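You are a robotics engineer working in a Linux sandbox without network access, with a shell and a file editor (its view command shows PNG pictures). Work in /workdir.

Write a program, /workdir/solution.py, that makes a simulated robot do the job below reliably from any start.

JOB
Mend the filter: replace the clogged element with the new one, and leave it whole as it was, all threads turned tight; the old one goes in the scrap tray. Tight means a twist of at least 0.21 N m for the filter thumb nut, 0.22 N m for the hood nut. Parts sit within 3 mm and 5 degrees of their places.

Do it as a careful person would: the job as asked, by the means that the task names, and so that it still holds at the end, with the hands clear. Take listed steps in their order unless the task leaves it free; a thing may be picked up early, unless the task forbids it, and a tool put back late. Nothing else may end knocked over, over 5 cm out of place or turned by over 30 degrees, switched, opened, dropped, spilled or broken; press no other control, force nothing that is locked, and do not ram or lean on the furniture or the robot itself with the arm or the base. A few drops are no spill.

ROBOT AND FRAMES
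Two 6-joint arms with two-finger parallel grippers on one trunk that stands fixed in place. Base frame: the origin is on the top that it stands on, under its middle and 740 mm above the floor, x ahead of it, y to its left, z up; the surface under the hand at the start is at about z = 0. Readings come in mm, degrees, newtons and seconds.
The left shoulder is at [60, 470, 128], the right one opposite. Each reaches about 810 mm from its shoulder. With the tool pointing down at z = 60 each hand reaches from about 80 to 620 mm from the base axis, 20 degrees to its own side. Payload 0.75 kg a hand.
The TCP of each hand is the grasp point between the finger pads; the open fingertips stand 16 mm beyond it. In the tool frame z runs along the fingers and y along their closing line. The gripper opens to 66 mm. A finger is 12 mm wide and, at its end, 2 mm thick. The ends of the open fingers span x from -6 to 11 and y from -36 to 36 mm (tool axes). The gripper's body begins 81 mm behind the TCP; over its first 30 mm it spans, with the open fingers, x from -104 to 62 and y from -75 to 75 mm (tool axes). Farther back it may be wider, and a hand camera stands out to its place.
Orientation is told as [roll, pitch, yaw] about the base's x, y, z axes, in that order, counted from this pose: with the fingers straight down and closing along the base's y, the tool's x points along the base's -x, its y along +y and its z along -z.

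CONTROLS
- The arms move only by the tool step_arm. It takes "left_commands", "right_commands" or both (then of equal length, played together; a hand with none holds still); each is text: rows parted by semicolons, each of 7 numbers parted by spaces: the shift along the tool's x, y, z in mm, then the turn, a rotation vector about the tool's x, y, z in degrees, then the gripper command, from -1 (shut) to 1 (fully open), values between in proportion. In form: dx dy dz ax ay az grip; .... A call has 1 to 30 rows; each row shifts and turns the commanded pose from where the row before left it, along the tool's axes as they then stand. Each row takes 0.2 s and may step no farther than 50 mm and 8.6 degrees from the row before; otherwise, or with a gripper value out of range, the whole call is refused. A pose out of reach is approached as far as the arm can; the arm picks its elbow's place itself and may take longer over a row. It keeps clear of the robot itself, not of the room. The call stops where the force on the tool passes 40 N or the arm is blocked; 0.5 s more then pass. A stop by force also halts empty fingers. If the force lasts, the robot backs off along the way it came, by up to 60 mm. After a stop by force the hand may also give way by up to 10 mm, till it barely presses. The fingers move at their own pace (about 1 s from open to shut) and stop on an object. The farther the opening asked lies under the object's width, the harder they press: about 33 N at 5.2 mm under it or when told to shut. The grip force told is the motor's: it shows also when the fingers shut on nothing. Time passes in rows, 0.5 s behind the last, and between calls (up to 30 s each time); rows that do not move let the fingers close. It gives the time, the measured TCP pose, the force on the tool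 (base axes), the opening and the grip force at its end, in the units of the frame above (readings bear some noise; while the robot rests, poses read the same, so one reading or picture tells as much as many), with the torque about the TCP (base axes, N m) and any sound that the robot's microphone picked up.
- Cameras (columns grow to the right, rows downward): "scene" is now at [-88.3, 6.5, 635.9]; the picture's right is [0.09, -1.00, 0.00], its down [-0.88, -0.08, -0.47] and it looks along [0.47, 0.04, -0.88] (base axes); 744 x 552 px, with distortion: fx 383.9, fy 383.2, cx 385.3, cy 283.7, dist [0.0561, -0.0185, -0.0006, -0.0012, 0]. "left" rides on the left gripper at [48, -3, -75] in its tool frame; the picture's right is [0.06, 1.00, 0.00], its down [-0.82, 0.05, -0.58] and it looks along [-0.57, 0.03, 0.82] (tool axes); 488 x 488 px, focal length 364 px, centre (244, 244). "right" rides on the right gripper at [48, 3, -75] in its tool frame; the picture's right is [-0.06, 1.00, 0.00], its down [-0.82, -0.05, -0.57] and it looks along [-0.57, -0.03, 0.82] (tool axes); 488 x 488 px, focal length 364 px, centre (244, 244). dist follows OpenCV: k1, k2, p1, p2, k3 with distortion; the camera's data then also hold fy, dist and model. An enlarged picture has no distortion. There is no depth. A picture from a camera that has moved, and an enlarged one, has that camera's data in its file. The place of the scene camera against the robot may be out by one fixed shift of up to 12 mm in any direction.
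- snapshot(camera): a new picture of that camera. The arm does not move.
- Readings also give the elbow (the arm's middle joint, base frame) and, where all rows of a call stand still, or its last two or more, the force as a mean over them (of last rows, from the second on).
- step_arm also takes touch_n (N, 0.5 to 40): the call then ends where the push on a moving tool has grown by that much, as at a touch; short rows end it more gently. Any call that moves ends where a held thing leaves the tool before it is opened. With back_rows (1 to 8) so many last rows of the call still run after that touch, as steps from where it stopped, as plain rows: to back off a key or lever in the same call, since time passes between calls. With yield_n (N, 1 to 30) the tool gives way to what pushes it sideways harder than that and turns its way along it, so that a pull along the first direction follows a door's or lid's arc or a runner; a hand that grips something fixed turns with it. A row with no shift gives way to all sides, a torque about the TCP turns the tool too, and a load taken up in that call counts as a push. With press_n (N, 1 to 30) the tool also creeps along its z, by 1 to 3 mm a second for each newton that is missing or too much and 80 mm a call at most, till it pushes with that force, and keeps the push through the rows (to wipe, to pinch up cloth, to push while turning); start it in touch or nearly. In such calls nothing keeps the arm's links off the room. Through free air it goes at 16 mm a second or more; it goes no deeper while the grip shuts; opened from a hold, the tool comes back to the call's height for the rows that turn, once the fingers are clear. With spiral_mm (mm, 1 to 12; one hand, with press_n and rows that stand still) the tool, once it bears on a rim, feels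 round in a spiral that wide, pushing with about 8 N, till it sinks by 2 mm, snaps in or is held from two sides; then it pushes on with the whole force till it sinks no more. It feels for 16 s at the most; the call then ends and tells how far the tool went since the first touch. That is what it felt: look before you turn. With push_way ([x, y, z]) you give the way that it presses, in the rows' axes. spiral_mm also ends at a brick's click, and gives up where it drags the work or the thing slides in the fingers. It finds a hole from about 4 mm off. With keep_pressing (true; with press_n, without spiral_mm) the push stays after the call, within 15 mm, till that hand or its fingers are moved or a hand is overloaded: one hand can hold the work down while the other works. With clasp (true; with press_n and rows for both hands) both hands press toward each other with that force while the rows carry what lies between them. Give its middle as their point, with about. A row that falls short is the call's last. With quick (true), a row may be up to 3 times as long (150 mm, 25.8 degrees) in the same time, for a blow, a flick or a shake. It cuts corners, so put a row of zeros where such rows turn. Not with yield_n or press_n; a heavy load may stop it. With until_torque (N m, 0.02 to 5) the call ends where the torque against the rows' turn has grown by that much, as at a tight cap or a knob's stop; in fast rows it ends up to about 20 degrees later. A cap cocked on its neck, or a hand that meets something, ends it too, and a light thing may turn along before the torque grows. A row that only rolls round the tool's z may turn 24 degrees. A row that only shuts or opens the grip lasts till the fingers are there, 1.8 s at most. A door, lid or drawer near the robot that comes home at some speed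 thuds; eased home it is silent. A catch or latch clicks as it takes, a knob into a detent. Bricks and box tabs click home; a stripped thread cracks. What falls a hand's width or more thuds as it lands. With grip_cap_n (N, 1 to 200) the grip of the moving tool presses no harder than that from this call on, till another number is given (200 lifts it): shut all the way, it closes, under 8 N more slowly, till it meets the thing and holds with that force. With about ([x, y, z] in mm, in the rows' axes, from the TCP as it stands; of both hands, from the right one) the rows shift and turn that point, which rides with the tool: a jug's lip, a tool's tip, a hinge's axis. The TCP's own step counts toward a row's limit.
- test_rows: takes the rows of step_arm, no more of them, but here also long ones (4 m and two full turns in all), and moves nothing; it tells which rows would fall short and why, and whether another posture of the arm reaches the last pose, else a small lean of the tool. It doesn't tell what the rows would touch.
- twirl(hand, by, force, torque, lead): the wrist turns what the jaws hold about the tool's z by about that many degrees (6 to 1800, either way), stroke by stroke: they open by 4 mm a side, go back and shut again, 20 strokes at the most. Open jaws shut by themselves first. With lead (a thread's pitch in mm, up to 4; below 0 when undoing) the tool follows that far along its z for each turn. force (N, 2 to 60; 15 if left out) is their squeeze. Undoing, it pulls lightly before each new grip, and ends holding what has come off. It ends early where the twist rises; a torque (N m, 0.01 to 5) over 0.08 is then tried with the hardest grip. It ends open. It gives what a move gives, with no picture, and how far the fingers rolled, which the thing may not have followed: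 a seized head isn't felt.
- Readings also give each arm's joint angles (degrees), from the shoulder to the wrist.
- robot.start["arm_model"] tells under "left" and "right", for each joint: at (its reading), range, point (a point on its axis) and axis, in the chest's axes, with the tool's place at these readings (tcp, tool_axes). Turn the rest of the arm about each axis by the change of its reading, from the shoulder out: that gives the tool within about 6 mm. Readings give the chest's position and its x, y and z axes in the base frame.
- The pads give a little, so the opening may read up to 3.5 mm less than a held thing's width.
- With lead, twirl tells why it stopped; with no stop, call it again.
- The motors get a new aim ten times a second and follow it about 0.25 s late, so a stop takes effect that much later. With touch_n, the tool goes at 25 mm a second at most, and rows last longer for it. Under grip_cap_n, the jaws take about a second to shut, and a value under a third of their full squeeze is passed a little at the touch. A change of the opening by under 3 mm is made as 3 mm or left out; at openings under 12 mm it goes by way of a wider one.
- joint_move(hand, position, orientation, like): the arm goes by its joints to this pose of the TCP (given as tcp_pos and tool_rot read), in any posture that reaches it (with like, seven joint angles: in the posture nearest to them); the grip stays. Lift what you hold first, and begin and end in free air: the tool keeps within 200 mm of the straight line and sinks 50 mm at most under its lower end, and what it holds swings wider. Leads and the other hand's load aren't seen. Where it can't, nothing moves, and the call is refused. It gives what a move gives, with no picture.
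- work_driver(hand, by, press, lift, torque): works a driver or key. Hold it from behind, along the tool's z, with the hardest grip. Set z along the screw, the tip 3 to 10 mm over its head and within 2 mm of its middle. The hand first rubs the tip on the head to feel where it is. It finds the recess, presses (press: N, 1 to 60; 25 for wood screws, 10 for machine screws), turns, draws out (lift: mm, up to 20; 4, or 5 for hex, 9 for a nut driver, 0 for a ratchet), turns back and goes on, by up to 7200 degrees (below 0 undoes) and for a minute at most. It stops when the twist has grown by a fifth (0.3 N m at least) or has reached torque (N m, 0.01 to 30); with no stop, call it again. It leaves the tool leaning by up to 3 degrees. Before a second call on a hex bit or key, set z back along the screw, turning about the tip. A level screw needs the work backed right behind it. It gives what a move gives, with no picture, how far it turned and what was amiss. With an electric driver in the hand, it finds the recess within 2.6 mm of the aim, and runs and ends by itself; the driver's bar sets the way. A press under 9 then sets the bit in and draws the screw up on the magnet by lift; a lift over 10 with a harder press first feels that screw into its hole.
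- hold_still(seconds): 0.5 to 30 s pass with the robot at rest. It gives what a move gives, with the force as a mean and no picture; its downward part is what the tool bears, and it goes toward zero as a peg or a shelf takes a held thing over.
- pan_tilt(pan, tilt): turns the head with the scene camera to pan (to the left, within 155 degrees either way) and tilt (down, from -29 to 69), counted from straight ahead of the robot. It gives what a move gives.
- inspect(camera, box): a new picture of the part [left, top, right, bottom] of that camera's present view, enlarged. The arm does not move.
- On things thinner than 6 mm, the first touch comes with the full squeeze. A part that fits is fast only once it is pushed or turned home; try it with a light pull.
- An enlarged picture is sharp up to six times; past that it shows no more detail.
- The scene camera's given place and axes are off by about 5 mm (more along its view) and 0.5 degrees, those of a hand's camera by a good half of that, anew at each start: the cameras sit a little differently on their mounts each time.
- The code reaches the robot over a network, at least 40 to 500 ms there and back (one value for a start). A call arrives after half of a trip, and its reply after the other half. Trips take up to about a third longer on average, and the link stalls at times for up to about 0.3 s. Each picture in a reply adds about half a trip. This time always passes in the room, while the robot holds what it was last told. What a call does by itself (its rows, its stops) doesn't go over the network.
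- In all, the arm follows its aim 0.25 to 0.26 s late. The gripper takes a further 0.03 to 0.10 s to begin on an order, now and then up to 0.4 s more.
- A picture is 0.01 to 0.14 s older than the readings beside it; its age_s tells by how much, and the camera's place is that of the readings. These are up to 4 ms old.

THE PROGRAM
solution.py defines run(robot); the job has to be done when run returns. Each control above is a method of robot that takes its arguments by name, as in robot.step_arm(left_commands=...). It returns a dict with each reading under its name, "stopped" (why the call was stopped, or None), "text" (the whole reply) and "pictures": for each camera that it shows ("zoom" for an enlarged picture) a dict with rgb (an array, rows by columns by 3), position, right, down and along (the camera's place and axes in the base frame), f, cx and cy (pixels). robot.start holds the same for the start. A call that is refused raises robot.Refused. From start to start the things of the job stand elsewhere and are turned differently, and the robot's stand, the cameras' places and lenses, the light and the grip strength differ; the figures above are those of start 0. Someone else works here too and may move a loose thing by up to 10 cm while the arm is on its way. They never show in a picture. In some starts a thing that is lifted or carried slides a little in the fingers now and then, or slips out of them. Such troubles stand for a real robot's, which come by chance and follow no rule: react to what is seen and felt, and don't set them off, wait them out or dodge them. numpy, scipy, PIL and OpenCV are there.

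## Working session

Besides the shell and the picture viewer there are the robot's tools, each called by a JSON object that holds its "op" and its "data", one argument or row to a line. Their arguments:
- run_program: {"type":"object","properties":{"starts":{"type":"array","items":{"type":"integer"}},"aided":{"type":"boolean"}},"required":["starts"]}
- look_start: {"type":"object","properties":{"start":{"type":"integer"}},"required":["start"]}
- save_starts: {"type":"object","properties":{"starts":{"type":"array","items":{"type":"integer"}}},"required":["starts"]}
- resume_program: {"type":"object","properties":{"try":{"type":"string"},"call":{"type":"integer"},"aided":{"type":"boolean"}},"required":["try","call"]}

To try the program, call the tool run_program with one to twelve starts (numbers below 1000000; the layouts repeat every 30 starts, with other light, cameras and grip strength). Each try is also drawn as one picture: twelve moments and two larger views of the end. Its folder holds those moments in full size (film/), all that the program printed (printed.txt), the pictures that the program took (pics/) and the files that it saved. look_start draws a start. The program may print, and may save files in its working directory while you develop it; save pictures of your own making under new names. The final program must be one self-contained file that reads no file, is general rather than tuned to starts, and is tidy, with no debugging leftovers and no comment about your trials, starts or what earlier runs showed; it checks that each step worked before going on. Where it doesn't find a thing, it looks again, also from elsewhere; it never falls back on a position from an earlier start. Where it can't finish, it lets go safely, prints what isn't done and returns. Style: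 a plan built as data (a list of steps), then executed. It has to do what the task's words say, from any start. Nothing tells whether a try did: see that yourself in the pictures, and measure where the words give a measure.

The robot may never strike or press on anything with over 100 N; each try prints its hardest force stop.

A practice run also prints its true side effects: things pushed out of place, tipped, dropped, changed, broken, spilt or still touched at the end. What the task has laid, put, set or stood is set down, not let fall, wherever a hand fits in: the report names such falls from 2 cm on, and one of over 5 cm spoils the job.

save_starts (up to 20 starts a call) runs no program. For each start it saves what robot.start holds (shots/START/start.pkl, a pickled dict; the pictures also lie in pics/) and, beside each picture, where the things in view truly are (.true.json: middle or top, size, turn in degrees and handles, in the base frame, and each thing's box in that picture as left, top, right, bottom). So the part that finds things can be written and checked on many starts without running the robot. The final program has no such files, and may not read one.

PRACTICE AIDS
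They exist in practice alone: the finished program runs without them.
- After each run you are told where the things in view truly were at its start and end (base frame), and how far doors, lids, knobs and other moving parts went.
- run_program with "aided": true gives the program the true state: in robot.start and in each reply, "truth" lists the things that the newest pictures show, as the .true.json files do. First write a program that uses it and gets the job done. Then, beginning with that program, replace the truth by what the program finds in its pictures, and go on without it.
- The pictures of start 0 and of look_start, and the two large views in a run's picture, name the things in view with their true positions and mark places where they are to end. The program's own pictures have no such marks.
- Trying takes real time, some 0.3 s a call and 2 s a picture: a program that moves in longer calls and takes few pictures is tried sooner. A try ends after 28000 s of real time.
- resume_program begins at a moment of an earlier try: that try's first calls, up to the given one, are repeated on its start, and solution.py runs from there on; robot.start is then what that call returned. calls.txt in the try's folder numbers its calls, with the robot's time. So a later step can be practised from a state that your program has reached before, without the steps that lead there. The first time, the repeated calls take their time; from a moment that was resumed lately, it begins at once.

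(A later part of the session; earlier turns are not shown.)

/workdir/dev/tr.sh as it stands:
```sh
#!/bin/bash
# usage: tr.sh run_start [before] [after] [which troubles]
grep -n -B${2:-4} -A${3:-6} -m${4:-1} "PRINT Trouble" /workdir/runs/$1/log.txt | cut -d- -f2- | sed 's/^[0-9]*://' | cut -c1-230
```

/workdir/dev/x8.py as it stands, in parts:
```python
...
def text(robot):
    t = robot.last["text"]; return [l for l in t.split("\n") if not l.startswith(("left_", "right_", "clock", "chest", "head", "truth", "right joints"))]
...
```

{"op": "run_program", "data": {
  "starts": [93,96,90,79,88,82,72,85,99,84,77,74],
  "aided": true
}}

```text
start 93: the program ran to its end; ended at 1673 s after 944 calls; force stops 0; side effects: none; picture: runs/036_start93/film.png
truly, at the start (base frame, mm): new element middle [164.0, -207.0, 23.0], turned 103.0 degrees; baffle disc middle [220.0, 0.0, 78.0], turned -90.0 degrees; charcoal cartridge middle [220.0, 0.0, 92.0], turned -90.0 degrees; filter hood middle [220.0, 0.0, 85.0], turned -90.0 degrees; hood nut middle [220.0, 0.0, 160.0], turned -90.0 degrees; clogged element middle [220.0, 0.0, 51.0], turned -90.0 degrees; scrap tray top [227.0, 161.0, 4.0], turned -92.0 degrees; filter leaflet middle [441.0, -137.0, 133.0], turned -102.0 degrees; scrap tray middle [227.0, 161.0, 15.0], turned -92.0 degrees
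truly, at the end (base frame, mm): new element middle [221.0, 1.0, 51.0], turned 31.0 degrees; baffle disc middle [219.0, -1.0, 78.0], turned -88.0 degrees; charcoal cartridge middle [220.0, 0.0, 92.0], turned -86.0 degrees; filter hood middle [220.0, 0.0, 85.0], turned -87.0 degrees; hood nut middle [220.0, 0.0, 160.0], turned -48.0 degrees; clogged element middle [224.0, 157.0, 27.0], turned -55.0 degrees; scrap tray top [228.0, 159.0, 4.0], turned -92.0 degrees
[271] Trouble: the left arm was stopped (stopped in row 9 (left hand): the held thing left the tool; the commanded pose is now the measu
[804] Trouble: the hood nut is not where it was.
[944] The filter is mended.

start 96: the program ran to its end; ended at 1643 s after 888 calls; force stops 0; side effects: none; picture: runs/036_start96/film.png
truly, at the start (base frame, mm): new element middle [130.0, -123.0, 23.0], turned -63.0 degrees; baffle disc middle [220.0, 0.0, 78.0], turned -90.0 degrees; charcoal cartridge middle [220.0, 0.0, 92.0], turned -90.0 degrees; filter hood middle [220.0, 0.0, 85.0], turned -90.0 degrees; hood nut middle [220.0, 0.0, 160.0], turned -90.0 degrees; clogged element middle [220.0, 0.0, 51.0], turned -90.0 degrees; scrap tray top [291.0, 161.0, 4.0], turned -80.0 degrees; scrap tray middle [291.0, 161.0, 15.0], turned -80.0 degrees; filter leaflet middle [565.0, 94.0, 133.0], turned -74.0 degrees
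truly, at the end (base frame, mm): new element middle [221.0, 0.0, 51.0], turned -96.0 degrees; baffle disc middle [220.0, 1.0, 78.0], turned -87.0 degrees; charcoal cartridge middle [220.0, 1.0, 92.0], turned -62.0 degrees; filter hood middle [221.0, 0.0, 85.0], turned -87.0 degrees; hood nut middle [220.0, 0.0, 160.0], turned -78.0 degrees; clogged element middle [291.0, 161.0, 27.0], turned -47.0 degrees; scrap tray top [292.0, 160.0, 4.0], turned -80.0 degrees
[888] The filter is mended.

start 90: the program ran to its end; ended at 1647 s after 937 calls; force stops 0; side effects: none; picture: runs/036_start90/film.png
truly, at the start (base frame, mm): new element middle [269.0, -170.0, 23.0], turned -55.0 degrees; baffle disc middle [270.0, 0.0, 78.0], turned -90.0 degrees; charcoal cartridge middle [270.0, 0.0, 92.0], turned -90.0 degrees; filter hood middle [270.0, 0.0, 85.0], turned -90.0 degrees; hood nut middle [270.0, 0.0, 160.0], turned -90.0 degrees; clogged element middle [270.0, 0.0, 51.0], turned -90.0 degrees; scrap tray top [167.0, 188.0, 4.0], turned -63.0 degrees; scrap tray middle [167.0, 188.0, 15.0], turned -63.0 degrees; filter leaflet middle [611.0, -2.0, 133.0], turned -93.0 degrees
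truly, at the end (base frame, mm): new element middle [271.0, -1.0, 51.0], turned -69.0 degrees; baffle disc middle [270.0, -1.0, 78.0], turned -89.0 degrees; charcoal cartridge middle [270.0, 0.0, 92.0], turned -90.0 degrees; filter hood middle [270.0, 0.0, 85.0], turned -82.0 degrees; hood nut middle [270.0, 0.0, 160.0], turned -17.0 degrees; clogged element middle [167.0, 184.0, 27.0], turned -16.0 degrees; scrap tray top [168.0, 187.0, 4.0], turned -63.0 degrees
[937] The filter is mended.

start 79: the program ran to its end; ended at 1662 s after 844 calls; force stops 0; side effects: none; picture: runs/036_start79/film.png
truly, at the start (base frame, mm): new element middle [170.0, -128.0, 23.0], turned 106.0 degrees; baffle disc middle [220.0, 0.0, 78.0], turned -90.0 degrees; charcoal cartridge middle [220.0, 0.0, 92.0], turned -90.0 degrees; filter hood middle [220.0, 0.0, 85.0], turned -90.0 degrees; hood nut middle [220.0, 0.0, 160.0], turned -90.0 degrees; clogged element middle [220.0, 0.0, 51.0], turned -90.0 degrees; scrap tray top [151.0, 161.0, 4.0], turned -57.0 degrees; filter leaflet middle [451.0, 131.0, 133.0], turned -75.0 degrees; scrap tray middle [151.0, 161.0, 15.0], turned -57.0 degrees
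truly, at the end (base frame, mm): new element middle [220.0, 1.0, 51.0], turned 131.0 degrees; baffle disc middle [219.0, 0.0, 78.0], turned -92.0 degrees; charcoal cartridge middle [221.0, 0.0, 92.0], turned -92.0 degrees; filter hood middle [219.0, 0.0, 85.0], turned -93.0 degrees; hood nut middle [220.0, 0.0, 160.0], turned -45.0 degrees; clogged element middle [145.0, 154.0, 27.0], turned -41.0 degrees; scrap tray top [152.0, 159.0, 4.0], turned -57.0 degrees
[844] The filter is mended.

start 88: the program ran to its end; ended at 1869 s after 1069 calls; force stops 0; side effects: none; picture: runs/036_start88/film.png
truly, at the start (base frame, mm): new element middle [284.0, -148.0, 23.0], turned 110.0 degrees; baffle disc middle [270.0, 0.0, 78.0], turned -90.0 degrees; charcoal cartridge middle [270.0, 0.0, 92.0], turned -90.0 degrees; filter hood middle [270.0, 0.0, 85.0], turned -90.0 degrees; hood nut middle [270.0, 0.0, 160.0], turned -90.0 degrees; clogged element middle [270.0, 0.0, 51.0], turned -90.0 degrees; scrap tray top [209.0, 165.0, 4.0], turned -72.0 degrees; scrap tray middle [209.0, 165.0, 15.0], turned -72.0 degrees; filter leaflet middle [526.0, -22.0, 133.0], turned -104.0 degrees
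truly, at the end (base frame, mm): new element middle [270.0, 0.0, 51.0], turned 95.0 degrees; baffle disc middle [271.0, -1.0, 78.0], turned -89.0 degrees; charcoal cartridge middle [270.0, -1.0, 92.0], turned -89.0 degrees; clamp disc middle [269.0, 0.0, 106.0], turned -87.0 degrees; filter hood middle [270.0, 0.0, 85.0], turned -86.0 degrees; hood nut middle [270.0, 0.0, 160.0], turned 121.0 degrees; clogged element middle [209.0, 158.0, 27.0], turned -39.0 degrees; scrap tray top [209.0, 163.0, 4.0], turned -72.0 degrees
[619] Trouble: the filter thumb nut sits askew in the fingers.
[680] Trouble: the filter thumb nut sits askew in the fingers.
[1069] The filter is mended.

start 82: the program ran to its end; ended at 1680 s after 878 calls; force stops 0; side effects: none; picture: runs/036_start82/film.png
truly, at the start (base frame, mm): new element middle [215.0, -162.0, 23.0], turned 43.0 degrees; baffle disc middle [170.0, 0.0, 78.0], turned -90.0 degrees; charcoal cartridge middle [170.0, 0.0, 92.0], turned -90.0 degrees; filter hood middle [170.0, 0.0, 85.0], turned -90.0 degrees; hood nut middle [170.0, 0.0, 160.0], turned -90.0 degrees; clogged element middle [170.0, 0.0, 51.0], turned -90.0 degrees; scrap tray top [66.0, 225.0, 4.0], turned -110.0 degrees; filter leaflet middle [461.0, 3.0, 133.0], turned -78.0 degrees; scrap tray middle [66.0, 225.0, 15.0], turned -110.0 degrees
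truly, at the end (base frame, mm): new element middle [169.0, 1.0, 51.0], turned 32.0 degrees; baffle disc middle [169.0, 0.0, 78.0], turned -90.0 degrees; charcoal cartridge middle [169.0, 0.0, 92.0], turned -117.0 degrees; filter hood middle [170.0, 0.0, 85.0], turned -91.0 degrees; hood nut middle [170.0, 0.0, 160.0], turned -45.0 degrees; clogged element middle [60.0, 219.0, 27.0], turned -1.0 degrees; scrap tray top [66.0, 225.0, 4.0], turned -110.0 degrees; gasket carton middle [600.0, -550.0, 35.0], turned -95.0 degrees
[878] The filter is mended.

start 72: the program ran to its end; ended at 1634 s after 890 calls; force stops 0; side effects: none; picture: runs/036_start72/film.png
truly, at the start (base frame, mm): new element middle [127.0, 39.0, 23.0], turned -80.0 degrees; baffle disc middle [270.0, 0.0, 78.0], turned -90.0 degrees; charcoal cartridge middle [270.0, 0.0, 92.0], turned -90.0 degrees; filter hood middle [270.0, 0.0, 85.0], turned -90.0 degrees; hood nut middle [270.0, 0.0, 160.0], turned -90.0 degrees; clogged element middle [270.0, 0.0, 51.0], turned -90.0 degrees; scrap tray top [310.0, 245.0, 4.0], turned -103.0 degrees; scrap tray middle [310.0, 245.0, 15.0], turned -103.0 degrees; filter leaflet middle [533.0, 76.0, 133.0], turned -97.0 degrees
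truly, at the end (base frame, mm): new element middle [270.0, 0.0, 51.0], turned -38.0 degrees; baffle disc middle [270.0, -1.0, 78.0], turned -91.0 degrees; charcoal cartridge middle [271.0, 0.0, 92.0], turned -91.0 degrees; filter hood middle [270.0, 0.0, 85.0], turned -88.0 degrees; hood nut middle [270.0, 0.0, 160.0], turned -19.0 degrees; clogged element middle [306.0, 240.0, 27.0], turned -17.0 degrees; scrap tray middle [312.0, 243.0, 15.0], turned -103.0 degrees
[890] The filter is mended.

start 85: the program ran to its end; ended at 1610 s after 829 calls; force stops 0; side effects: none; picture: runs/036_start85/film.png
truly, at the start (base frame, mm): new element middle [76.0, -226.0, 23.0], turned 152.0 degrees; baffle disc middle [220.0, -100.0, 78.0], turned -90.0 degrees; charcoal cartridge middle [220.0, -100.0, 92.0], turned -90.0 degrees; filter hood middle [220.0, -100.0, 85.0], turned -90.0 degrees; hood nut middle [220.0, -100.0, 160.0], turned -90.0 degrees; clogged element middle [220.0, -100.0, 51.0], turned -90.0 degrees; scrap tray top [140.0, 95.0, 4.0], turned -74.0 degrees; filter leaflet middle [580.0, -188.0, 133.0], turned -96.0 degrees
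truly, at the end (base frame, mm): new element middle [221.0, -99.0, 51.0], turned 29.0 degrees; baffle disc middle [220.0, -99.0, 78.0], turned -90.0 degrees; charcoal cartridge middle [221.0, -100.0, 92.0], turned -158.0 degrees; clamp disc middle [220.0, -99.0, 106.0], turned -91.0 degrees; filter hood middle [221.0, -100.0, 85.0], turned -89.0 degrees; filter thumb nut middle [220.0, -100.0, 118.0], turned 36.0 degrees; hood nut middle [220.0, -100.0, 160.0], turned -22.0 degrees; clogged element middle [138.0, 97.0, 27.0], turned -74.0 degrees; scrap tray top [140.0, 95.0, 4.0], turned -74.0 degrees
[454] Trouble: the charcoal cartridge is not where it was.
[829] The filter is mended.

start 99: the program ran to its end; ended at 1695 s after 918 calls; force stops 1, the hardest at 40 N; side effects: none; picture: runs/036_start99/film.png
truly, at the start (base frame, mm): new element middle [121.0, -171.0, 23.0], turned 83.0 degrees; baffle disc middle [220.0, 0.0, 78.0], turned -90.0 degrees; charcoal cartridge middle [220.0, 0.0, 92.0], turned -90.0 degrees; filter hood middle [220.0, 0.0, 85.0], turned -90.0 degrees; hood nut middle [220.0, 0.0, 160.0], turned -90.0 degrees; clogged element middle [220.0, 0.0, 51.0], turned -90.0 degrees; scrap tray top [240.0, 219.0, 4.0], turned -88.0 degrees; filter leaflet middle [476.0, -93.0, 133.0], turned -84.0 degrees; scrap tray middle [240.0, 219.0, 15.0], turned -88.0 degrees
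truly, at the end (base frame, mm): new element middle [221.0, 0.0, 51.0], turned 125.0 degrees; baffle disc middle [219.0, -1.0, 77.0], turned -88.0 degrees; charcoal cartridge middle [220.0, 0.0, 92.0], turned -88.0 degrees; filter hood middle [220.0, 0.0, 85.0], turned -86.0 degrees; hood nut middle [220.0, 0.0, 160.0], turned -25.0 degrees; clogged element middle [244.0, 215.0, 27.0], turned -22.0 degrees; scrap tray top [242.0, 218.0, 4.0], turned -88.0 degrees; scrap tray middle [242.0, 218.0, 15.0], turned -88.0 degrees
[752] Trouble: the left arm was stopped (stopped in row 1 (left hand): the force on the tool passed its limit at 40 N (the readings are 
[918] The filter is mended.

start 84: the program ran to its end; ended at 1094 s after 614 calls; force stops 0; side effects: none; picture: runs/036_start84/film.png
truly, at the start (base frame, mm): new element middle [320.0, -257.0, 23.0], turned 6.0 degrees; baffle disc middle [270.0, -100.0, 78.0], turned -90.0 degrees; charcoal cartridge middle [270.0, -100.0, 92.0], turned -90.0 degrees; filter hood middle [270.0, -100.0, 85.0], turned -90.0 degrees; hood nut middle [270.0, -100.0, 160.0], turned -90.0 degrees; clogged element middle [270.0, -100.0, 51.0], turned -90.0 degrees; scrap tray top [290.0, 93.0, 4.0], turned -83.0 degrees; filter leaflet middle [620.0, -149.0, 133.0], turned -87.0 degrees
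truly, at the end (base frame, mm): new element middle [320.0, -257.0, 23.0], turned 6.0 degrees; baffle disc middle [270.0, -100.0, 78.0], turned -90.0 degrees; charcoal cartridge middle [270.0, -100.0, 92.0], turned -90.0 degrees; clamp disc middle [270.0, -100.0, 107.0], turned -90.0 degrees; filter hood middle [470.0, -235.0, 62.0], turned -28.0 degrees; filter thumb nut middle [270.0, -100.0, 118.0], turned -90.0 degrees; hood nut middle [117.0, -137.0, 10.0], turned 100.0 degrees; clogged element middle [270.0, -100.0, 51.0], turned -90.0 degrees; scrap tray top [290.0, 93.0, 4.0], turned -83.0 degrees
[128] Trouble: the right arm was stopped (stopped in row 22 (right hand): the held thing left the tool; the commanded pose is now the me
[218] Trouble: the filter hood is not to be seen.
[315] Trouble: the filter hood is not to be seen.
[410] Trouble: the filter hood is not to be seen.
[507] Trouble: the filter hood is not to be seen.
[607] Trouble: the filter hood is not to be seen.
[614] Not done: take off the hood; take off the thumb nut; take off the clamp disc; take off the charcoal cartridge; take off the baffle

start 77: the program ran to its end; ended at 1626 s after 894 calls; force stops 0; side effects: none; picture: runs/036_start77/film.png
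truly, at the start (base frame, mm): new element middle [177.0, -243.0, 23.0], turned 68.0 degrees; baffle disc middle [170.0, -50.0, 78.0], turned -90.0 degrees; charcoal cartridge middle [170.0, -50.0, 92.0], turned -90.0 degrees; filter hood middle [170.0, -50.0, 85.0], turned -90.0 degrees; hood nut middle [170.0, -50.0, 160.0], turned -90.0 degrees; clogged element middle [170.0, -50.0, 51.0], turned -90.0 degrees; scrap tray top [106.0, 180.0, 4.0], turned -120.0 degrees; filter leaflet middle [492.0, -143.0, 133.0], turned -106.0 degrees
truly, at the end (base frame, mm): new element middle [170.0, -49.0, 51.0], turned 24.0 degrees; baffle disc middle [170.0, -50.0, 78.0], turned -89.0 degrees; charcoal cartridge middle [170.0, -49.0, 92.0], turned -91.0 degrees; filter hood middle [170.0, -50.0, 85.0], turned -90.0 degrees; hood nut middle [170.0, -50.0, 160.0], turned 33.0 degrees; clogged element middle [104.0, 182.0, 27.0], turned -19.0 degrees; scrap tray top [106.0, 179.0, 4.0], turned -120.0 degrees; gasket carton middle [600.0, -600.0, 35.0], turned -95.0 degrees
[315] Trouble: the right arm was stopped (stopped in row 4 (right hand): the held thing left the tool; the commanded pose is now the mea
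[380] Trouble: the new element is not where it was.
[894] The filter is mended.

start 74: the program ran to its end; ended at 2377 s after 1124 calls; force stops 0; side effects: none; picture: runs/036_start74/film.png
truly, at the start (base frame, mm): new element middle [363.0, -256.0, 23.0], turned -11.0 degrees; baffle disc middle [270.0, -100.0, 78.0], turned -90.0 degrees; charcoal cartridge middle [270.0, -100.0, 92.0], turned -90.0 degrees; filter hood middle [270.0, -100.0, 85.0], turned -90.0 degrees; hood nut middle [270.0, -100.0, 160.0], turned -90.0 degrees; clogged element middle [270.0, -100.0, 51.0], turned -90.0 degrees; scrap tray top [195.0, 157.0, 4.0], turned -89.0 degrees; filter leaflet middle [568.0, -169.0, 133.0], turned -84.0 degrees
truly, at the end (base frame, mm): new element middle [271.0, -100.0, 51.0], turned 41.0 degrees; baffle disc middle [269.0, -100.0, 78.0], turned -85.0 degrees; charcoal cartridge middle [269.0, -99.0, 92.0], turned -90.0 degrees; clamp disc middle [269.0, -100.0, 106.0], turned -90.0 degrees; filter hood middle [419.0, -679.0, 38.0], turned 147.0 degrees; filter thumb nut middle [270.0, -100.0, 118.0], turned 56.0 degrees; hood nut middle [118.0, -128.0, 10.0], turned 103.0 degrees; clogged element middle [195.0, 159.0, 27.0], turned -72.0 degrees; scrap tray top [196.0, 158.0, 4.0], turned -89.0 degrees
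[703] Trouble: the right arm was stopped (stopped in row 10 (right hand): the held thing left the tool; the commanded pose is now the me
[787] Trouble: the filter hood is not to be seen.
[870] Trouble: the filter hood is not to be seen.
[951] Trouble: the filter hood is not to be seen.
[1033] Trouble: the filter hood is not to be seen.
[1117] Trouble: the filter hood is not to be seen.
[1124] Not done: put on the hood; start the hood nut; tighten the hood nut; check the tray and take the hands away.
```

```bash
cd /workdir/dev && ./tr.sh 036_start84 10 6 1; echo ------; ./tr.sh 036_start74 10 6 1; echo -----; ./tr.sh 036_start99 6 8 1
```

```text
[102]   load [0.91] slid [-1.7 -0.1  0.4] [-0.1 -0.2 -0. ] w 34.3 at [ 121.8 -133.4   56.5] true [114.0, -138.0] z56.0 tilt 0 yaw 100.0
[109]   feel True F [-0.5  2.8 21.8] tw 0.00 load [ 125.2 -132.6    0.5]
[113]   part [0.79] [ 124.2 -132.1    0.4] true [117.0, -137.0] z0.0 tilt 0 yaw 100.0
[114] == set_aside filter hood t 229.0
[121]   cal right 0.76 [-0.2  0.1 -0.3] [-0.2 -0.2  0.1  1.6  1.7 -3.  14.4  2.1  0.3]
[121]   top filter hood [0.78] z 20.0 true [270.0, -100.0] z20.0 tilt 0 yaw -90.0
[124]   grasp right w 27.1 miss [0.3 0.8 0.4]
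[127]   load [0.8] slid [-1.2 -0.1 -0.7] [-0.2  0.1  0. ] w 27.1 at [276.6 -94.5 173.8] true [270.0, -100.0] z173.0 tilt 0 yaw -90.0
[128]     stopped: stopped in row 22 (right hand): the held thing left the tool; the commanded pose is now the measured one
[128]      heard: thud
[128] PRINT Trouble: the right arm was stopped (stopped in row 22 (right hand): the held thing left the tool; the commanded pose is now the measured one). [] [('right', 0.0), ('left', 66.0)]
[128]     true [270.0, -100.0] z173.0 tilt 0 yaw -90.0
[136]   tray 1.00 [294.4  98.8] old true [290.0, 93.0] z0.0 tilt 0 yaw -83.0
[152]   on table scene [0.86, 0.72, 0.35, 0.33, 0.28, 0.28, 0.26, 0.21, 0.21] {'hood nut': [124.0, -132.0, 0.0], 'new element': [329.0, -253.0, 0.0]}
[153]   on rod? filter hood [0.16] None true [470.0, -235.0] z-19.0 tilt 147 yaw -28.0
[153]   survey {'new element': ([329.0, -253.0, 0.0], 0), 'hood nut': ([124.0, -132.0, 0.0], 0)} tray [294.4  98.8] leaflet [ 546.1 -148.5]
[156]     !! MOVED filter leaflet [620.0, -149.0, 133.0] -> [627.0, -149.0, 133.0] tilt 0
------
[679]   draw_up 0.41 of (np.float64(0.40906513804071853),) q6 139
[683]   cal right 0.73 [-1.   1.6  0. ] [ 0.7 -0.1  0.4 -0.4  1.4  2.1 15.6 -4.1  2. ]
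[683]   top filter thumb nut [0.88] z 111.0 true [270.0, -100.0] z111.0 tilt 0 yaw 56.0
[684] == put_on filter hood t 1435.2
[688]   part [0.82] [ 470.1 -597.1   -0.6] true [459.0, -598.0] z0.0 tilt 0 yaw -174.0
[693]   part [0.87] [ 469.7 -597.2   -0.4] true [459.0, -598.0] z0.0 tilt 0 yaw -174.0
[698]   grasp right w 27.2 miss [0.3 0.1 0.5]
[701]   load [0.87] slid [-1.3  0.1 -0.6] [ 0.1  0.6 -0. ] w 27.2 at [ 471.3 -598.3   21.4] true [460.0, -599.0] z21.0 tilt 0 yaw -174.0
[703]     stopped: stopped in row 10 (right hand): the held thing left the tool; the commanded pose is now the measured one
[703]      heard: thud
[703] PRINT Trouble: the right arm was stopped (stopped in row 10 (right hand): the held thing left the tool; the commanded pose is now the measured one). [] [('right', 0.0), ('left', 65.9)]
[703]     true [460.0, -599.0] z21.0 tilt 0 yaw -174.0
[711]   tray 1.00 [199.3 153.9] old true [196.0, 158.0] z0.0 tilt 0 yaw -89.0
[722]   on table scene [0.95, 0.83, 0.3, 0.28, 0.28, 0.24, 0.23, 0.21, 0.19] {'hood nut': [123.0, -133.0, 0.0], 'clogged element': [200.0, 156.0, 4.0]}
[723]   on rod? filter hood [0.15] None true [419.0, -679.0] z-15.0 tilt 90 yaw 147.0
[723]   survey {'hood nut': ([123.0, -133.0, 0.0], 0), 'clogged element': ([200.0, 156.0, 4.0], 0)} tray [199.3 153.9] leaflet [ 480.7 -182.3]
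[726]   on table right [] {'hood nut': [123.0, -133.0, 0.0], 'clogged element': [200.0, 156.0, 4.0]}
-----
[707]   grasp left w 26.6 miss [-0.2 -0.2 -0.5]
[711]   load [0.74] slid [-0.5 -0.   0.4] [-0.1  0.9  0. ] w 26.6 at [467.3 584.4  20.9] true [474.0, 575.0] z19.0 tilt 0 yaw -2.0
[719]   load [0.82] slid [-0.5 -0.1  0.4] [-0.2  0.8  0. ] w 26.6 at [216.7   8.4 169. ] true [215.0, 2.0] z167.0 tilt 1 yaw -88.0
[719]   cal left 0.00 [0. 0. 0.] [-1.7 -0.2  0.6  2.8  0.8 -0.2  0.8  5.5  2.5]
[747]   feel True F [ 1.9 -6.9  8.7] tw 0.10 load [223.1   3.2  28.1]
[752]     stopped: stopped in row 1 (left hand): the force on the tool passed its limit at 40 N (the readings are from after the stop); the commanded pose is now the measured one
[752] PRINT Trouble: the left arm was stopped (stopped in row 1 (left hand): the force on the tool passed its limit at 40 N (the readings are from after the stop); the commanded pose is now the measured one). [] [('right', 65.5), 
[752]     true [215.0, 2.0] z167.0 tilt 1 yaw -88.0
[758]   feel False F [ 0.7 -2.  -9. ] tw -0.01 load [222.2   8.7  53.6]
[764]   tray 1.00 [238.5 224.1] true [242.0, 218.0] z0.0 tilt 0 yaw -88.0
[766]   on table scene [0.96, 0.84, 0.28] {'hood nut': [111.0, 166.0, 0.0], 'clogged element': [242.0, 224.0, 4.0]}
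[766]   survey {'hood nut': ([111.0, 166.0, 0.0], 0), 'clogged element': ([242.0, 224.0, 4.0], 0)} tray [238.5 224.1] leaflet [382. -94.]
[771]   load [0.84] slid [-1.3 -0.1  0.4] [-0.1 -4.  -0. ] w 26.6 at [221.4  -1.2 170.4] true [218.0, -2.0] z164.0 tilt 5 yaw -87.0
[771]   cal left 0.00 [0. 0. 0.] [-1.7 -0.2  0.6  2.8  0.8 -0.2  0.8  5.5  2.5]
[793]   feel True F [ 1.8 -6.3 16.3] tw 0.01 load [224.3   7.   46.7]
```

View /workdir/runs/036_start84/film.png

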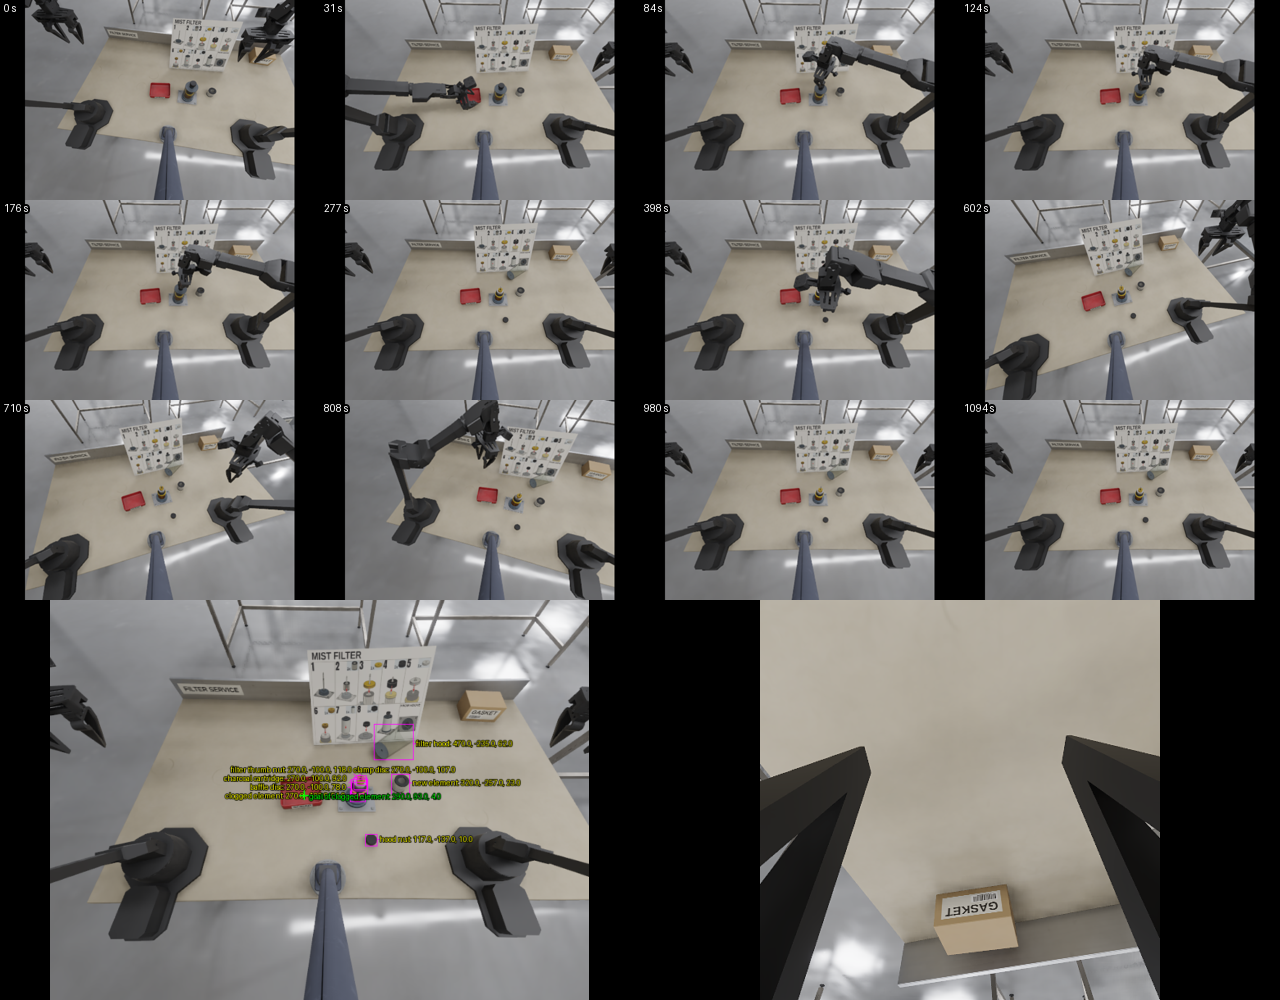

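View /workdir/runs/036_start74/film.png

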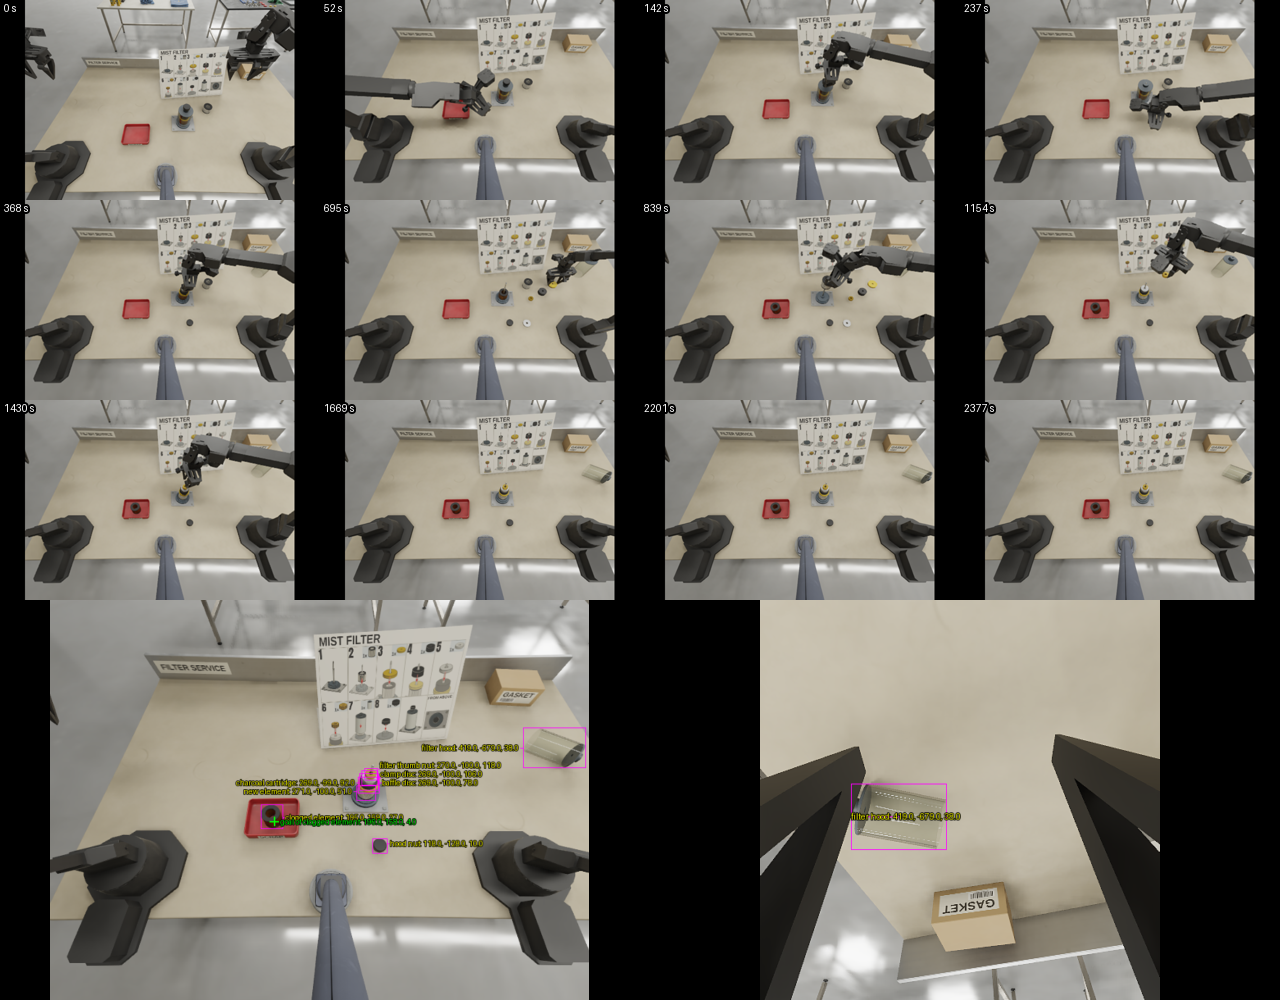

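```bash
cd /workdir/dev && cat slips.py; ls ../runs | cut -c1-3 | uniq -c | tail -22 | tr '\n' ' '; echo; python3 slips.py 2>&1 | tail -40 | cut -c1-220
```

```text
import pickle,glob,sys,re
import numpy as np
for f in sorted(glob.glob('../runs/02[4-9]*/log.pkl')):
    try: L=pickle.load(open(f,'rb'))
    except Exception: continue
    txt=open(f[:-3]+'txt').read() if glob.glob(f[:-3]+'txt') else ''
    for i,(n,k,r) in enumerate(L):
        if r.get('stopped') and 'left the tool' in r['stopped']:
            side='left' if 'left_commands' in k else 'right'
            j=i-1
            while j>0 and not (side+'_gripper_force' in L[j][2] and L[j][2][side+'_gripper_force']<5): j-=1
            g=L[j+1][2]
            steps=[(int(m[1]),m[2]) for m in re.finditer(r'\[(\d+)\] == (.*) t ',txt)]
            st=[s for c,s in steps if c<=i][-1:] 
            print(f[8:-8],i,st,'grasp',np.round(g.get(side+'_tcp_pos',[0])),'lost',np.round(r[side+'_tcp_pos']),'dt',round(r['clock']-g.get('clock',0),1))
      1 015       1 016       1 017       3 018       2 019       1 020       1 021       1 022       1 023      10 024       2 025       8 026      12 027      12 028      12 029       1 030       1 031       1 032      12 033      12 034       1 035      12 036 
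027_start11 113 ['set_aside filter hood'] grasp [266. -54. 155.] lost [266. -53. 184.] dt 2.3
027_start12 311 ['scrap clogged element'] grasp [267.   1.  74.] lost [268.   2. 127.] dt 3.6
027_start21 204 ['set_aside clamp disc'] grasp [275. -97. 122.] lost [276. -97. 171.] dt 2.9
028_start26 190 ['set_aside filter thumb nut'] grasp [220. -54. 138.] lost [218. -55. 181.] dt 10.2
028_start3 689 ['put_on filter hood'] grasp [ 442. -576.  134.] lost [ 444. -577.  159.] dt 2.6
028_start7 229 ['set_aside clamp disc'] grasp [177. -60. 123.] lost [176. -59. 179.] dt 3.4
029_start29 608 ['put_on filter thumb nut'] grasp [127.  54.  16.] lost [126.  49. 187.] dt 8.4
029_start32 612 ['put_on filter thumb nut'] grasp [ 276. -206.   18.] lost [ 277. -204.   40.] dt 2.3
029_start39 261 ['set_aside clamp disc'] grasp [220.  -7. 120.] lost [222.  -6. 192.] dt 4.7
```

```bash
cd /workdir/dev && sed -i "s#'../runs/02\[4-9\]\*/log.pkl'#'../runs/0[23]*/log.pkl'#" slips.py && python3 slips.py 2>&1 | cut -c1-220; grep -l "not properly held" ../runs/0[23]*/log.txt; grep -h -B3 "not properly held" ../runs/03*/log.txt | cut -c1-200 | head -30
```

```text
027_start11 113 ['set_aside filter hood'] grasp [266. -54. 155.] lost [266. -53. 184.] dt 2.3
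027_start12 311 ['scrap clogged element'] grasp [267.   1.  74.] lost [268.   2. 127.] dt 3.6
027_start21 204 ['set_aside clamp disc'] grasp [275. -97. 122.] lost [276. -97. 171.] dt 2.9
028_start26 190 ['set_aside filter thumb nut'] grasp [220. -54. 138.] lost [218. -55. 181.] dt 10.2
028_start3 689 ['put_on filter hood'] grasp [ 442. -576.  134.] lost [ 444. -577.  159.] dt 2.6
028_start7 229 ['set_aside clamp disc'] grasp [177. -60. 123.] lost [176. -59. 179.] dt 3.4
029_start29 608 ['put_on filter thumb nut'] grasp [127.  54.  16.] lost [126.  49. 187.] dt 8.4
029_start32 612 ['put_on filter thumb nut'] grasp [ 276. -206.   18.] lost [ 277. -204.   40.] dt 2.3
029_start39 261 ['set_aside clamp disc'] grasp [220.  -7. 120.] lost [222.  -6. 192.] dt 4.7
034_start63 448 ['put_on baffle disc'] grasp [383. 305.  19.] lost [219.  -3. 192.] dt 15.9
034_start66 138 ['set_aside filter hood'] grasp [225. -13. 151.] lost [224. -13. 202.] dt 3.2
036_start74 702 ['put_on filter hood'] grasp [ 456. -598.  136.] lost [ 465. -603.  260.] dt 9.9
036_start77 314 ['set_aside baffle disc'] grasp [168. -46.  91.] lost [ 391. -435.   65.] dt 21.4
036_start84 127 ['set_aside filter hood'] grasp [266. -97. 155.] lost [ 376. -194.  339.] dt 13.3
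036_start93 270 ['set_aside clamp disc'] grasp [219.  -2. 120.] lost [220.  -1. 150.] dt 2.7
```

```bash
cd /workdir/dev && for f in ../runs/03[346]*/log.txt; do echo -n "$(echo $f | cut -c9-19) "; sed -n '/== put_on filter hood/,/== put_on hood nut/p' $f | grep -E "cal |feel|Trouble" | sed -E 's/.*cal (.)[a-z]+ ([0-9.]+).*/\1\2/; s/.*feel (.).*load \[.* ([-0-9.]+) *\]/\1\2/; s/.*Trouble.*/T/' | tr '\n' ' '; echo; done; sed -n '/== put_on filter hood/,/== put_on hood nut/p' ../runs/036_start99/log.txt | cut -c1-190 | tail -22; grep -A8 -m1 "PRINT Trouble" ../runs/029_start29/log.txt | cut -c1-200
```

```text
033_start44 r0.25 T20. r0.70 
033_start45 r0.10 T20.8 r0.78 
033_start46 r0.35 T20. r0.74 
033_start47 r0.30 T20. r0.76 
033_start48 r0.05 T19.6 r0.73 
033_start49 r0.00 T21. r0.71 
033_start50 l0.15 T20.9 l0.76 
033_start52 l0.93 T21.3 l0.73 
033_start54 r0.81 T20.4 r0.67 
033_start55 r0.35 T21.1 r0.72 
033_start57 l0.10 T21.4 l0.76 
033_start58 r0.00 T19.9 r0.71 
034_start60 r0.00 T19.4 r0.63 
034_start61 r0.57 T20.4 r0.74 
034_start62 r0.30 T20. r0.77 
034_start63 l0.00 T46.8 l0.72 T20.4 l0.73 
034_start64 r0.33 T20.4 r0.72 
034_start65 r0.55 T20.6 r0.72 
034_start66 r0.00 T19.9 r0.77 
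034_start67 r0.33 T20. r0.72 
034_start68 r0.25 T19.8 r0.76 
034_start69 r0.00 T20.4 r0.82 
034_start70 r0.28 T19.7 r0.75 
034_start71 r0.33 T19.9 r0.77 
036_start72 l0.00 T44.3 l0.55 T20.3 l0.72 
036_start74 T T T T T T 
036_start77 r0.40 T20.5 r0.71 
036_start79 r0.00 T20.3 r0.77 
036_start82 l0.68 T45.3 l0.66 T45.1 l0.68 T20.3 l0.74 
036_start84 
036_start85 r0.28 T20.3 r0.74 
036_start88 l0.00 T46.2 l0.66 T45. l0.57 T20. l0.70 
036_start90 l0.00 T20.9 l0.70 
036_start93 l0.00 T20.6 l0.74 
036_start96 l0.00 T21.3 l0.75 
036_start99 l0.00 T28.1 T F53.6 l0.00 T46.7 l0.53 T21. l0.65 
[702]   part [0.76] [469.3 583.8   0.7] true [475.0, 574.0] z0.0 tilt 0 yaw -2.0
[707]   grasp left w 26.6 miss [-0.2 -0.2 -0.5]
[711]   load [0.74] slid [-0.5 -0.   0.4] [-0.1  0.9  0. ] w 26.6 at [467.3 584.4  20.9] true [474.0, 575.0] z19.0 tilt 0 yaw -2.0
[719]   load [0.82] slid [-0.5 -0.1  0.4] [-0.2  0.8  0. ] w 26.6 at [216.7   8.4 169. ] true [215.0, 2.0] z167.0 tilt 1 yaw -88.0
[719]   cal left 0.00 [0. 0. 0.] [-1.7 -0.2  0.6  2.8  0.8 -0.2  0.8  5.5  2.5]
[747]   feel True F [ 1.9 -6.9  8.7] tw 0.10 load [223.1   3.2  28.1]
[752]     stopped: stopped in row 1 (left hand): the force on the tool passed its limit at 40 N (the readings are from after the stop); the commanded pose is now the measured one
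[752] PRINT Trouble: the left arm was stopped (stopped in row 1 (left hand): the force on the tool passed its limit at 40 N (the readings are from after the stop); the commanded pose is now 
[752]     true [215.0, 2.0] z167.0 tilt 1 yaw -88.0
[758]   feel False F [ 0.7 -2.  -9. ] tw -0.01 load [222.2   8.7  53.6]
[764]   tray 1.00 [238.5 224.1] true [242.0, 218.0] z0.0 tilt 0 yaw -88.0
[766]   on table scene [0.96, 0.84, 0.28] {'hood nut': [111.0, 166.0, 0.0], 'clogged element': [242.0, 224.0, 4.0]}
[766]   survey {'hood nut': ([111.0, 166.0, 0.0], 0), 'clogged element': ([242.0, 224.0, 4.0], 0)} tray [238.5 224.1] leaflet [382. -94.]
[771]   load [0.84] slid [-1.3 -0.1  0.4] [-0.1 -4.  -0. ] w 26.6 at [221.4  -1.2 170.4] true [218.0, -2.0] z164.0 tilt 5 yaw -87.0
[771]   cal left 0.00 [0. 0. 0.] [-1.7 -0.2  0.6  2.8  0.8 -0.2  0.8  5.5  2.5]
[793]   feel True F [ 1.8 -6.3 16.3] tw 0.01 load [224.3   7.   46.7]
[797]   load [0.82] slid [-1.4 -0.1  0.4] [-0.   3.7  0. ] w 26.6 at [218.7   8.8  59.4] true [218.0, 3.0] z57.0 tilt 0 yaw -87.0
[797]   cal left 0.53 [-0.6  1.3 -0.6] [-1.6 -0.3  0.8  2.8  0.8 -0.1  1.   6.2  2.7]
[808]   feel True F [ 3.5 -9.7 16.9] tw 0.08 load [222.9   3.6  21. ]
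[812]   cal left 0.65 [-0.5  1.1 -0.5] [-1.6 -0.3  0.9  2.8  0.8 -0.1  0.6  7.   2.4]
[812]   top filter hood [0.79] z 20.0 true [220.0, 0.0] z20.0 tilt 0 yaw -86.0
[812] == put_on hood nut t 1450.2
[380] PRINT Trouble: the new element is not where it was. [0.0] [('right', 65.9), ('left', 65.8)]
[380]     true [91.0, -115.0] z0.0 tilt 0 yaw 24.0
[390]   tray 1.00 [264.1 305.7] true [269.0, 298.0] z0.0 tilt 0 yaw -92.0
[409]   on table scene [0.96, 0.96, 0.95, 0.85, 0.85, 0.85, 0.84, 0.76, 0.76] {'charcoal cartridge': [134.0, 223.0, 0.0], 'baffle disc': [391.0, 332.0, 0.0], 'filter thumb nut': [123.0, 59.0, 0.0], 'c
[409]   survey {'hood nut': ([122.0, 132.0, 0.0], 0), 'filter hood': ([468.0, 609.0, 0.0], 0), 'filter thumb nut': ([123.0, 59.0, 0.0], 0), 'clamp disc': ([391.0, 227.0, 0.0], 0), 'charcoal cartridge'
[413]   part [0.84] [  90.9 -103.6    0.7] true [91.0, -115.0] z0.0 tilt 0 yaw 24.0
[417]   part [0.74] [  90.6 -103.1    0.8] true [91.0, -115.0] z0.0 tilt 0 yaw 24.0
[421]   grasp left w 47.3 miss [ 0.7 -0.1 -0.1]
[425]   load [0.76] slid [ 0.8 -0.  -0.4] [ 0.   0.1 -0. ] w 47.3 at [  89.9 -102.5   22.3] true [90.0, -114.0] z21.0 tilt 1 yaw 23.0
```

```bash
cd /workdir/runs/036_start74 && ls pics | sed -n '/^07[0-9][0-9]\|^7[0-9][0-9]/p' | tr '\n' ' ' | cut -c1-900; echo; ls pics | wc -l; ls pics | tail -5; grep -n "inspect\|snapshot" calls.txt | awk -F: '$1>703 && $1<730' | cut -c1-150
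```

```text
742_right.json 742_right.png 747_right.json 747_right.png 752_right.json 752_right.png 760_right.json 760_right.png 770_scene.json 770_scene.png 771_zoom.json 771_zoom.png 772_zoom.json 772_zoom.png 773_zoom.json 773_zoom.png 774_zoom.json 774_zoom.png 775_zoom.json 775_zoom.png 776_zoom.json 776_zoom.png 777_zoom.json 777_zoom.png 778_zoom.json 778_zoom.png 779_zoom.json 779_zoom.png 780_zoom.json 780_zoom.png 781_zoom.json 781_zoom.png 782_zoom.json 782_zoom.png 785_right.json 785_right.png 788_right.json 788_right.png 791_right.json 791_right.png 796_left.json 796_left.png 

502
994_right.png
997_right.json
997_right.png
998_zoom.json
998_zoom.png
711:711 1489.1 s snapshot
712:712 1490.3 s inspect
713:713 1491.7 s inspect
714:714 1492.8 s inspect
715:715 1493.8 s inspect
716:716 1494.8 s inspect
717:717 1495.9 s inspect
718:718 1496.9 s inspect
719:719 1498.0 s inspect
720:720 1498.9 s inspect
721:721 1499.9 s inspect
722:722 1500.9 s inspect
723:723 1501.9 s inspect
726:726 1509.5 s snapshot
729:729 1514.6 s snapshot
```

```bash
cd /workdir/dev && cat > mont.py <<'EOF'
import sys,glob,os
from PIL import Image, ImageDraw
def mont(files,out,cols=4,w=400):
    ims=[Image.open(f).convert('RGB') for f in files]
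    h=int(w*0.75); rows=(len(ims)+cols-1)//cols
    M=Image.new('RGB',(cols*w,rows*h))
    for i,(im,f) in enumerate(zip(ims,files)):
        im=im.copy(); im.thumbnail((w,h)); ImageDraw.Draw(im).text((3,3),os.path.basename(f),fill=(255,0,0)); M.paste(im,(i%cols*w,i//cols*h))
    M.save(out)
if __name__=='__main__': mont(sys.argv[2:],sys.argv[1])
EOF
ls ../runs/036_start74/pics/*.png | sed 's#.*/##' | sort -n | awk -F_ '$1>675 && $1<730' | tr '\n' ' '; echo; ls ../runs/036_start84/pics/*.png | sed 's#.*/##' | sort -n | awk -F_ '$1>100 && $1<160' | tr '\n' ' '
```

```text
124_right.png 129_right.png 141_right.png 150_right.png 157_right.png 
```

```bash
cd /workdir/dev && ls ../runs/036_start74/pics/*.png | sed 's#.*/##;s/.png//' | sort -n | awk -F_ '$1>735 && $1<815' | tr '\n' ' '; cat ../runs/036_start74/pics/771_zoom.json | tr -d ' \n' | cut -c1-400; echo; python3 mont.py /tmp/m.png $(ls ../runs/036_start74/pics/77[0-9]_*.png ../runs/036_start74/pics/78[0-2]_*.png)
```

```text
742_right 747_right 752_right 760_right 770_scene 771_zoom 772_zoom 773_zoom 774_zoom 775_zoom 776_zoom 777_zoom 778_zoom 779_zoom 780_zoom 781_zoom 782_zoom 785_right 788_right 791_right 796_left 801_right 804_right 807_right 808_zoom 812_right {"position":[-88.3,-0.1,635.6],"right":[-0.0014,-1.0,0.0],"down":[-0.8826,0.0012,-0.4702],"along":[0.4702,-0.0007,-0.8826],"f":1553.3,"cx":740.7,"cy":223.8,"age_s":0.025}
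```

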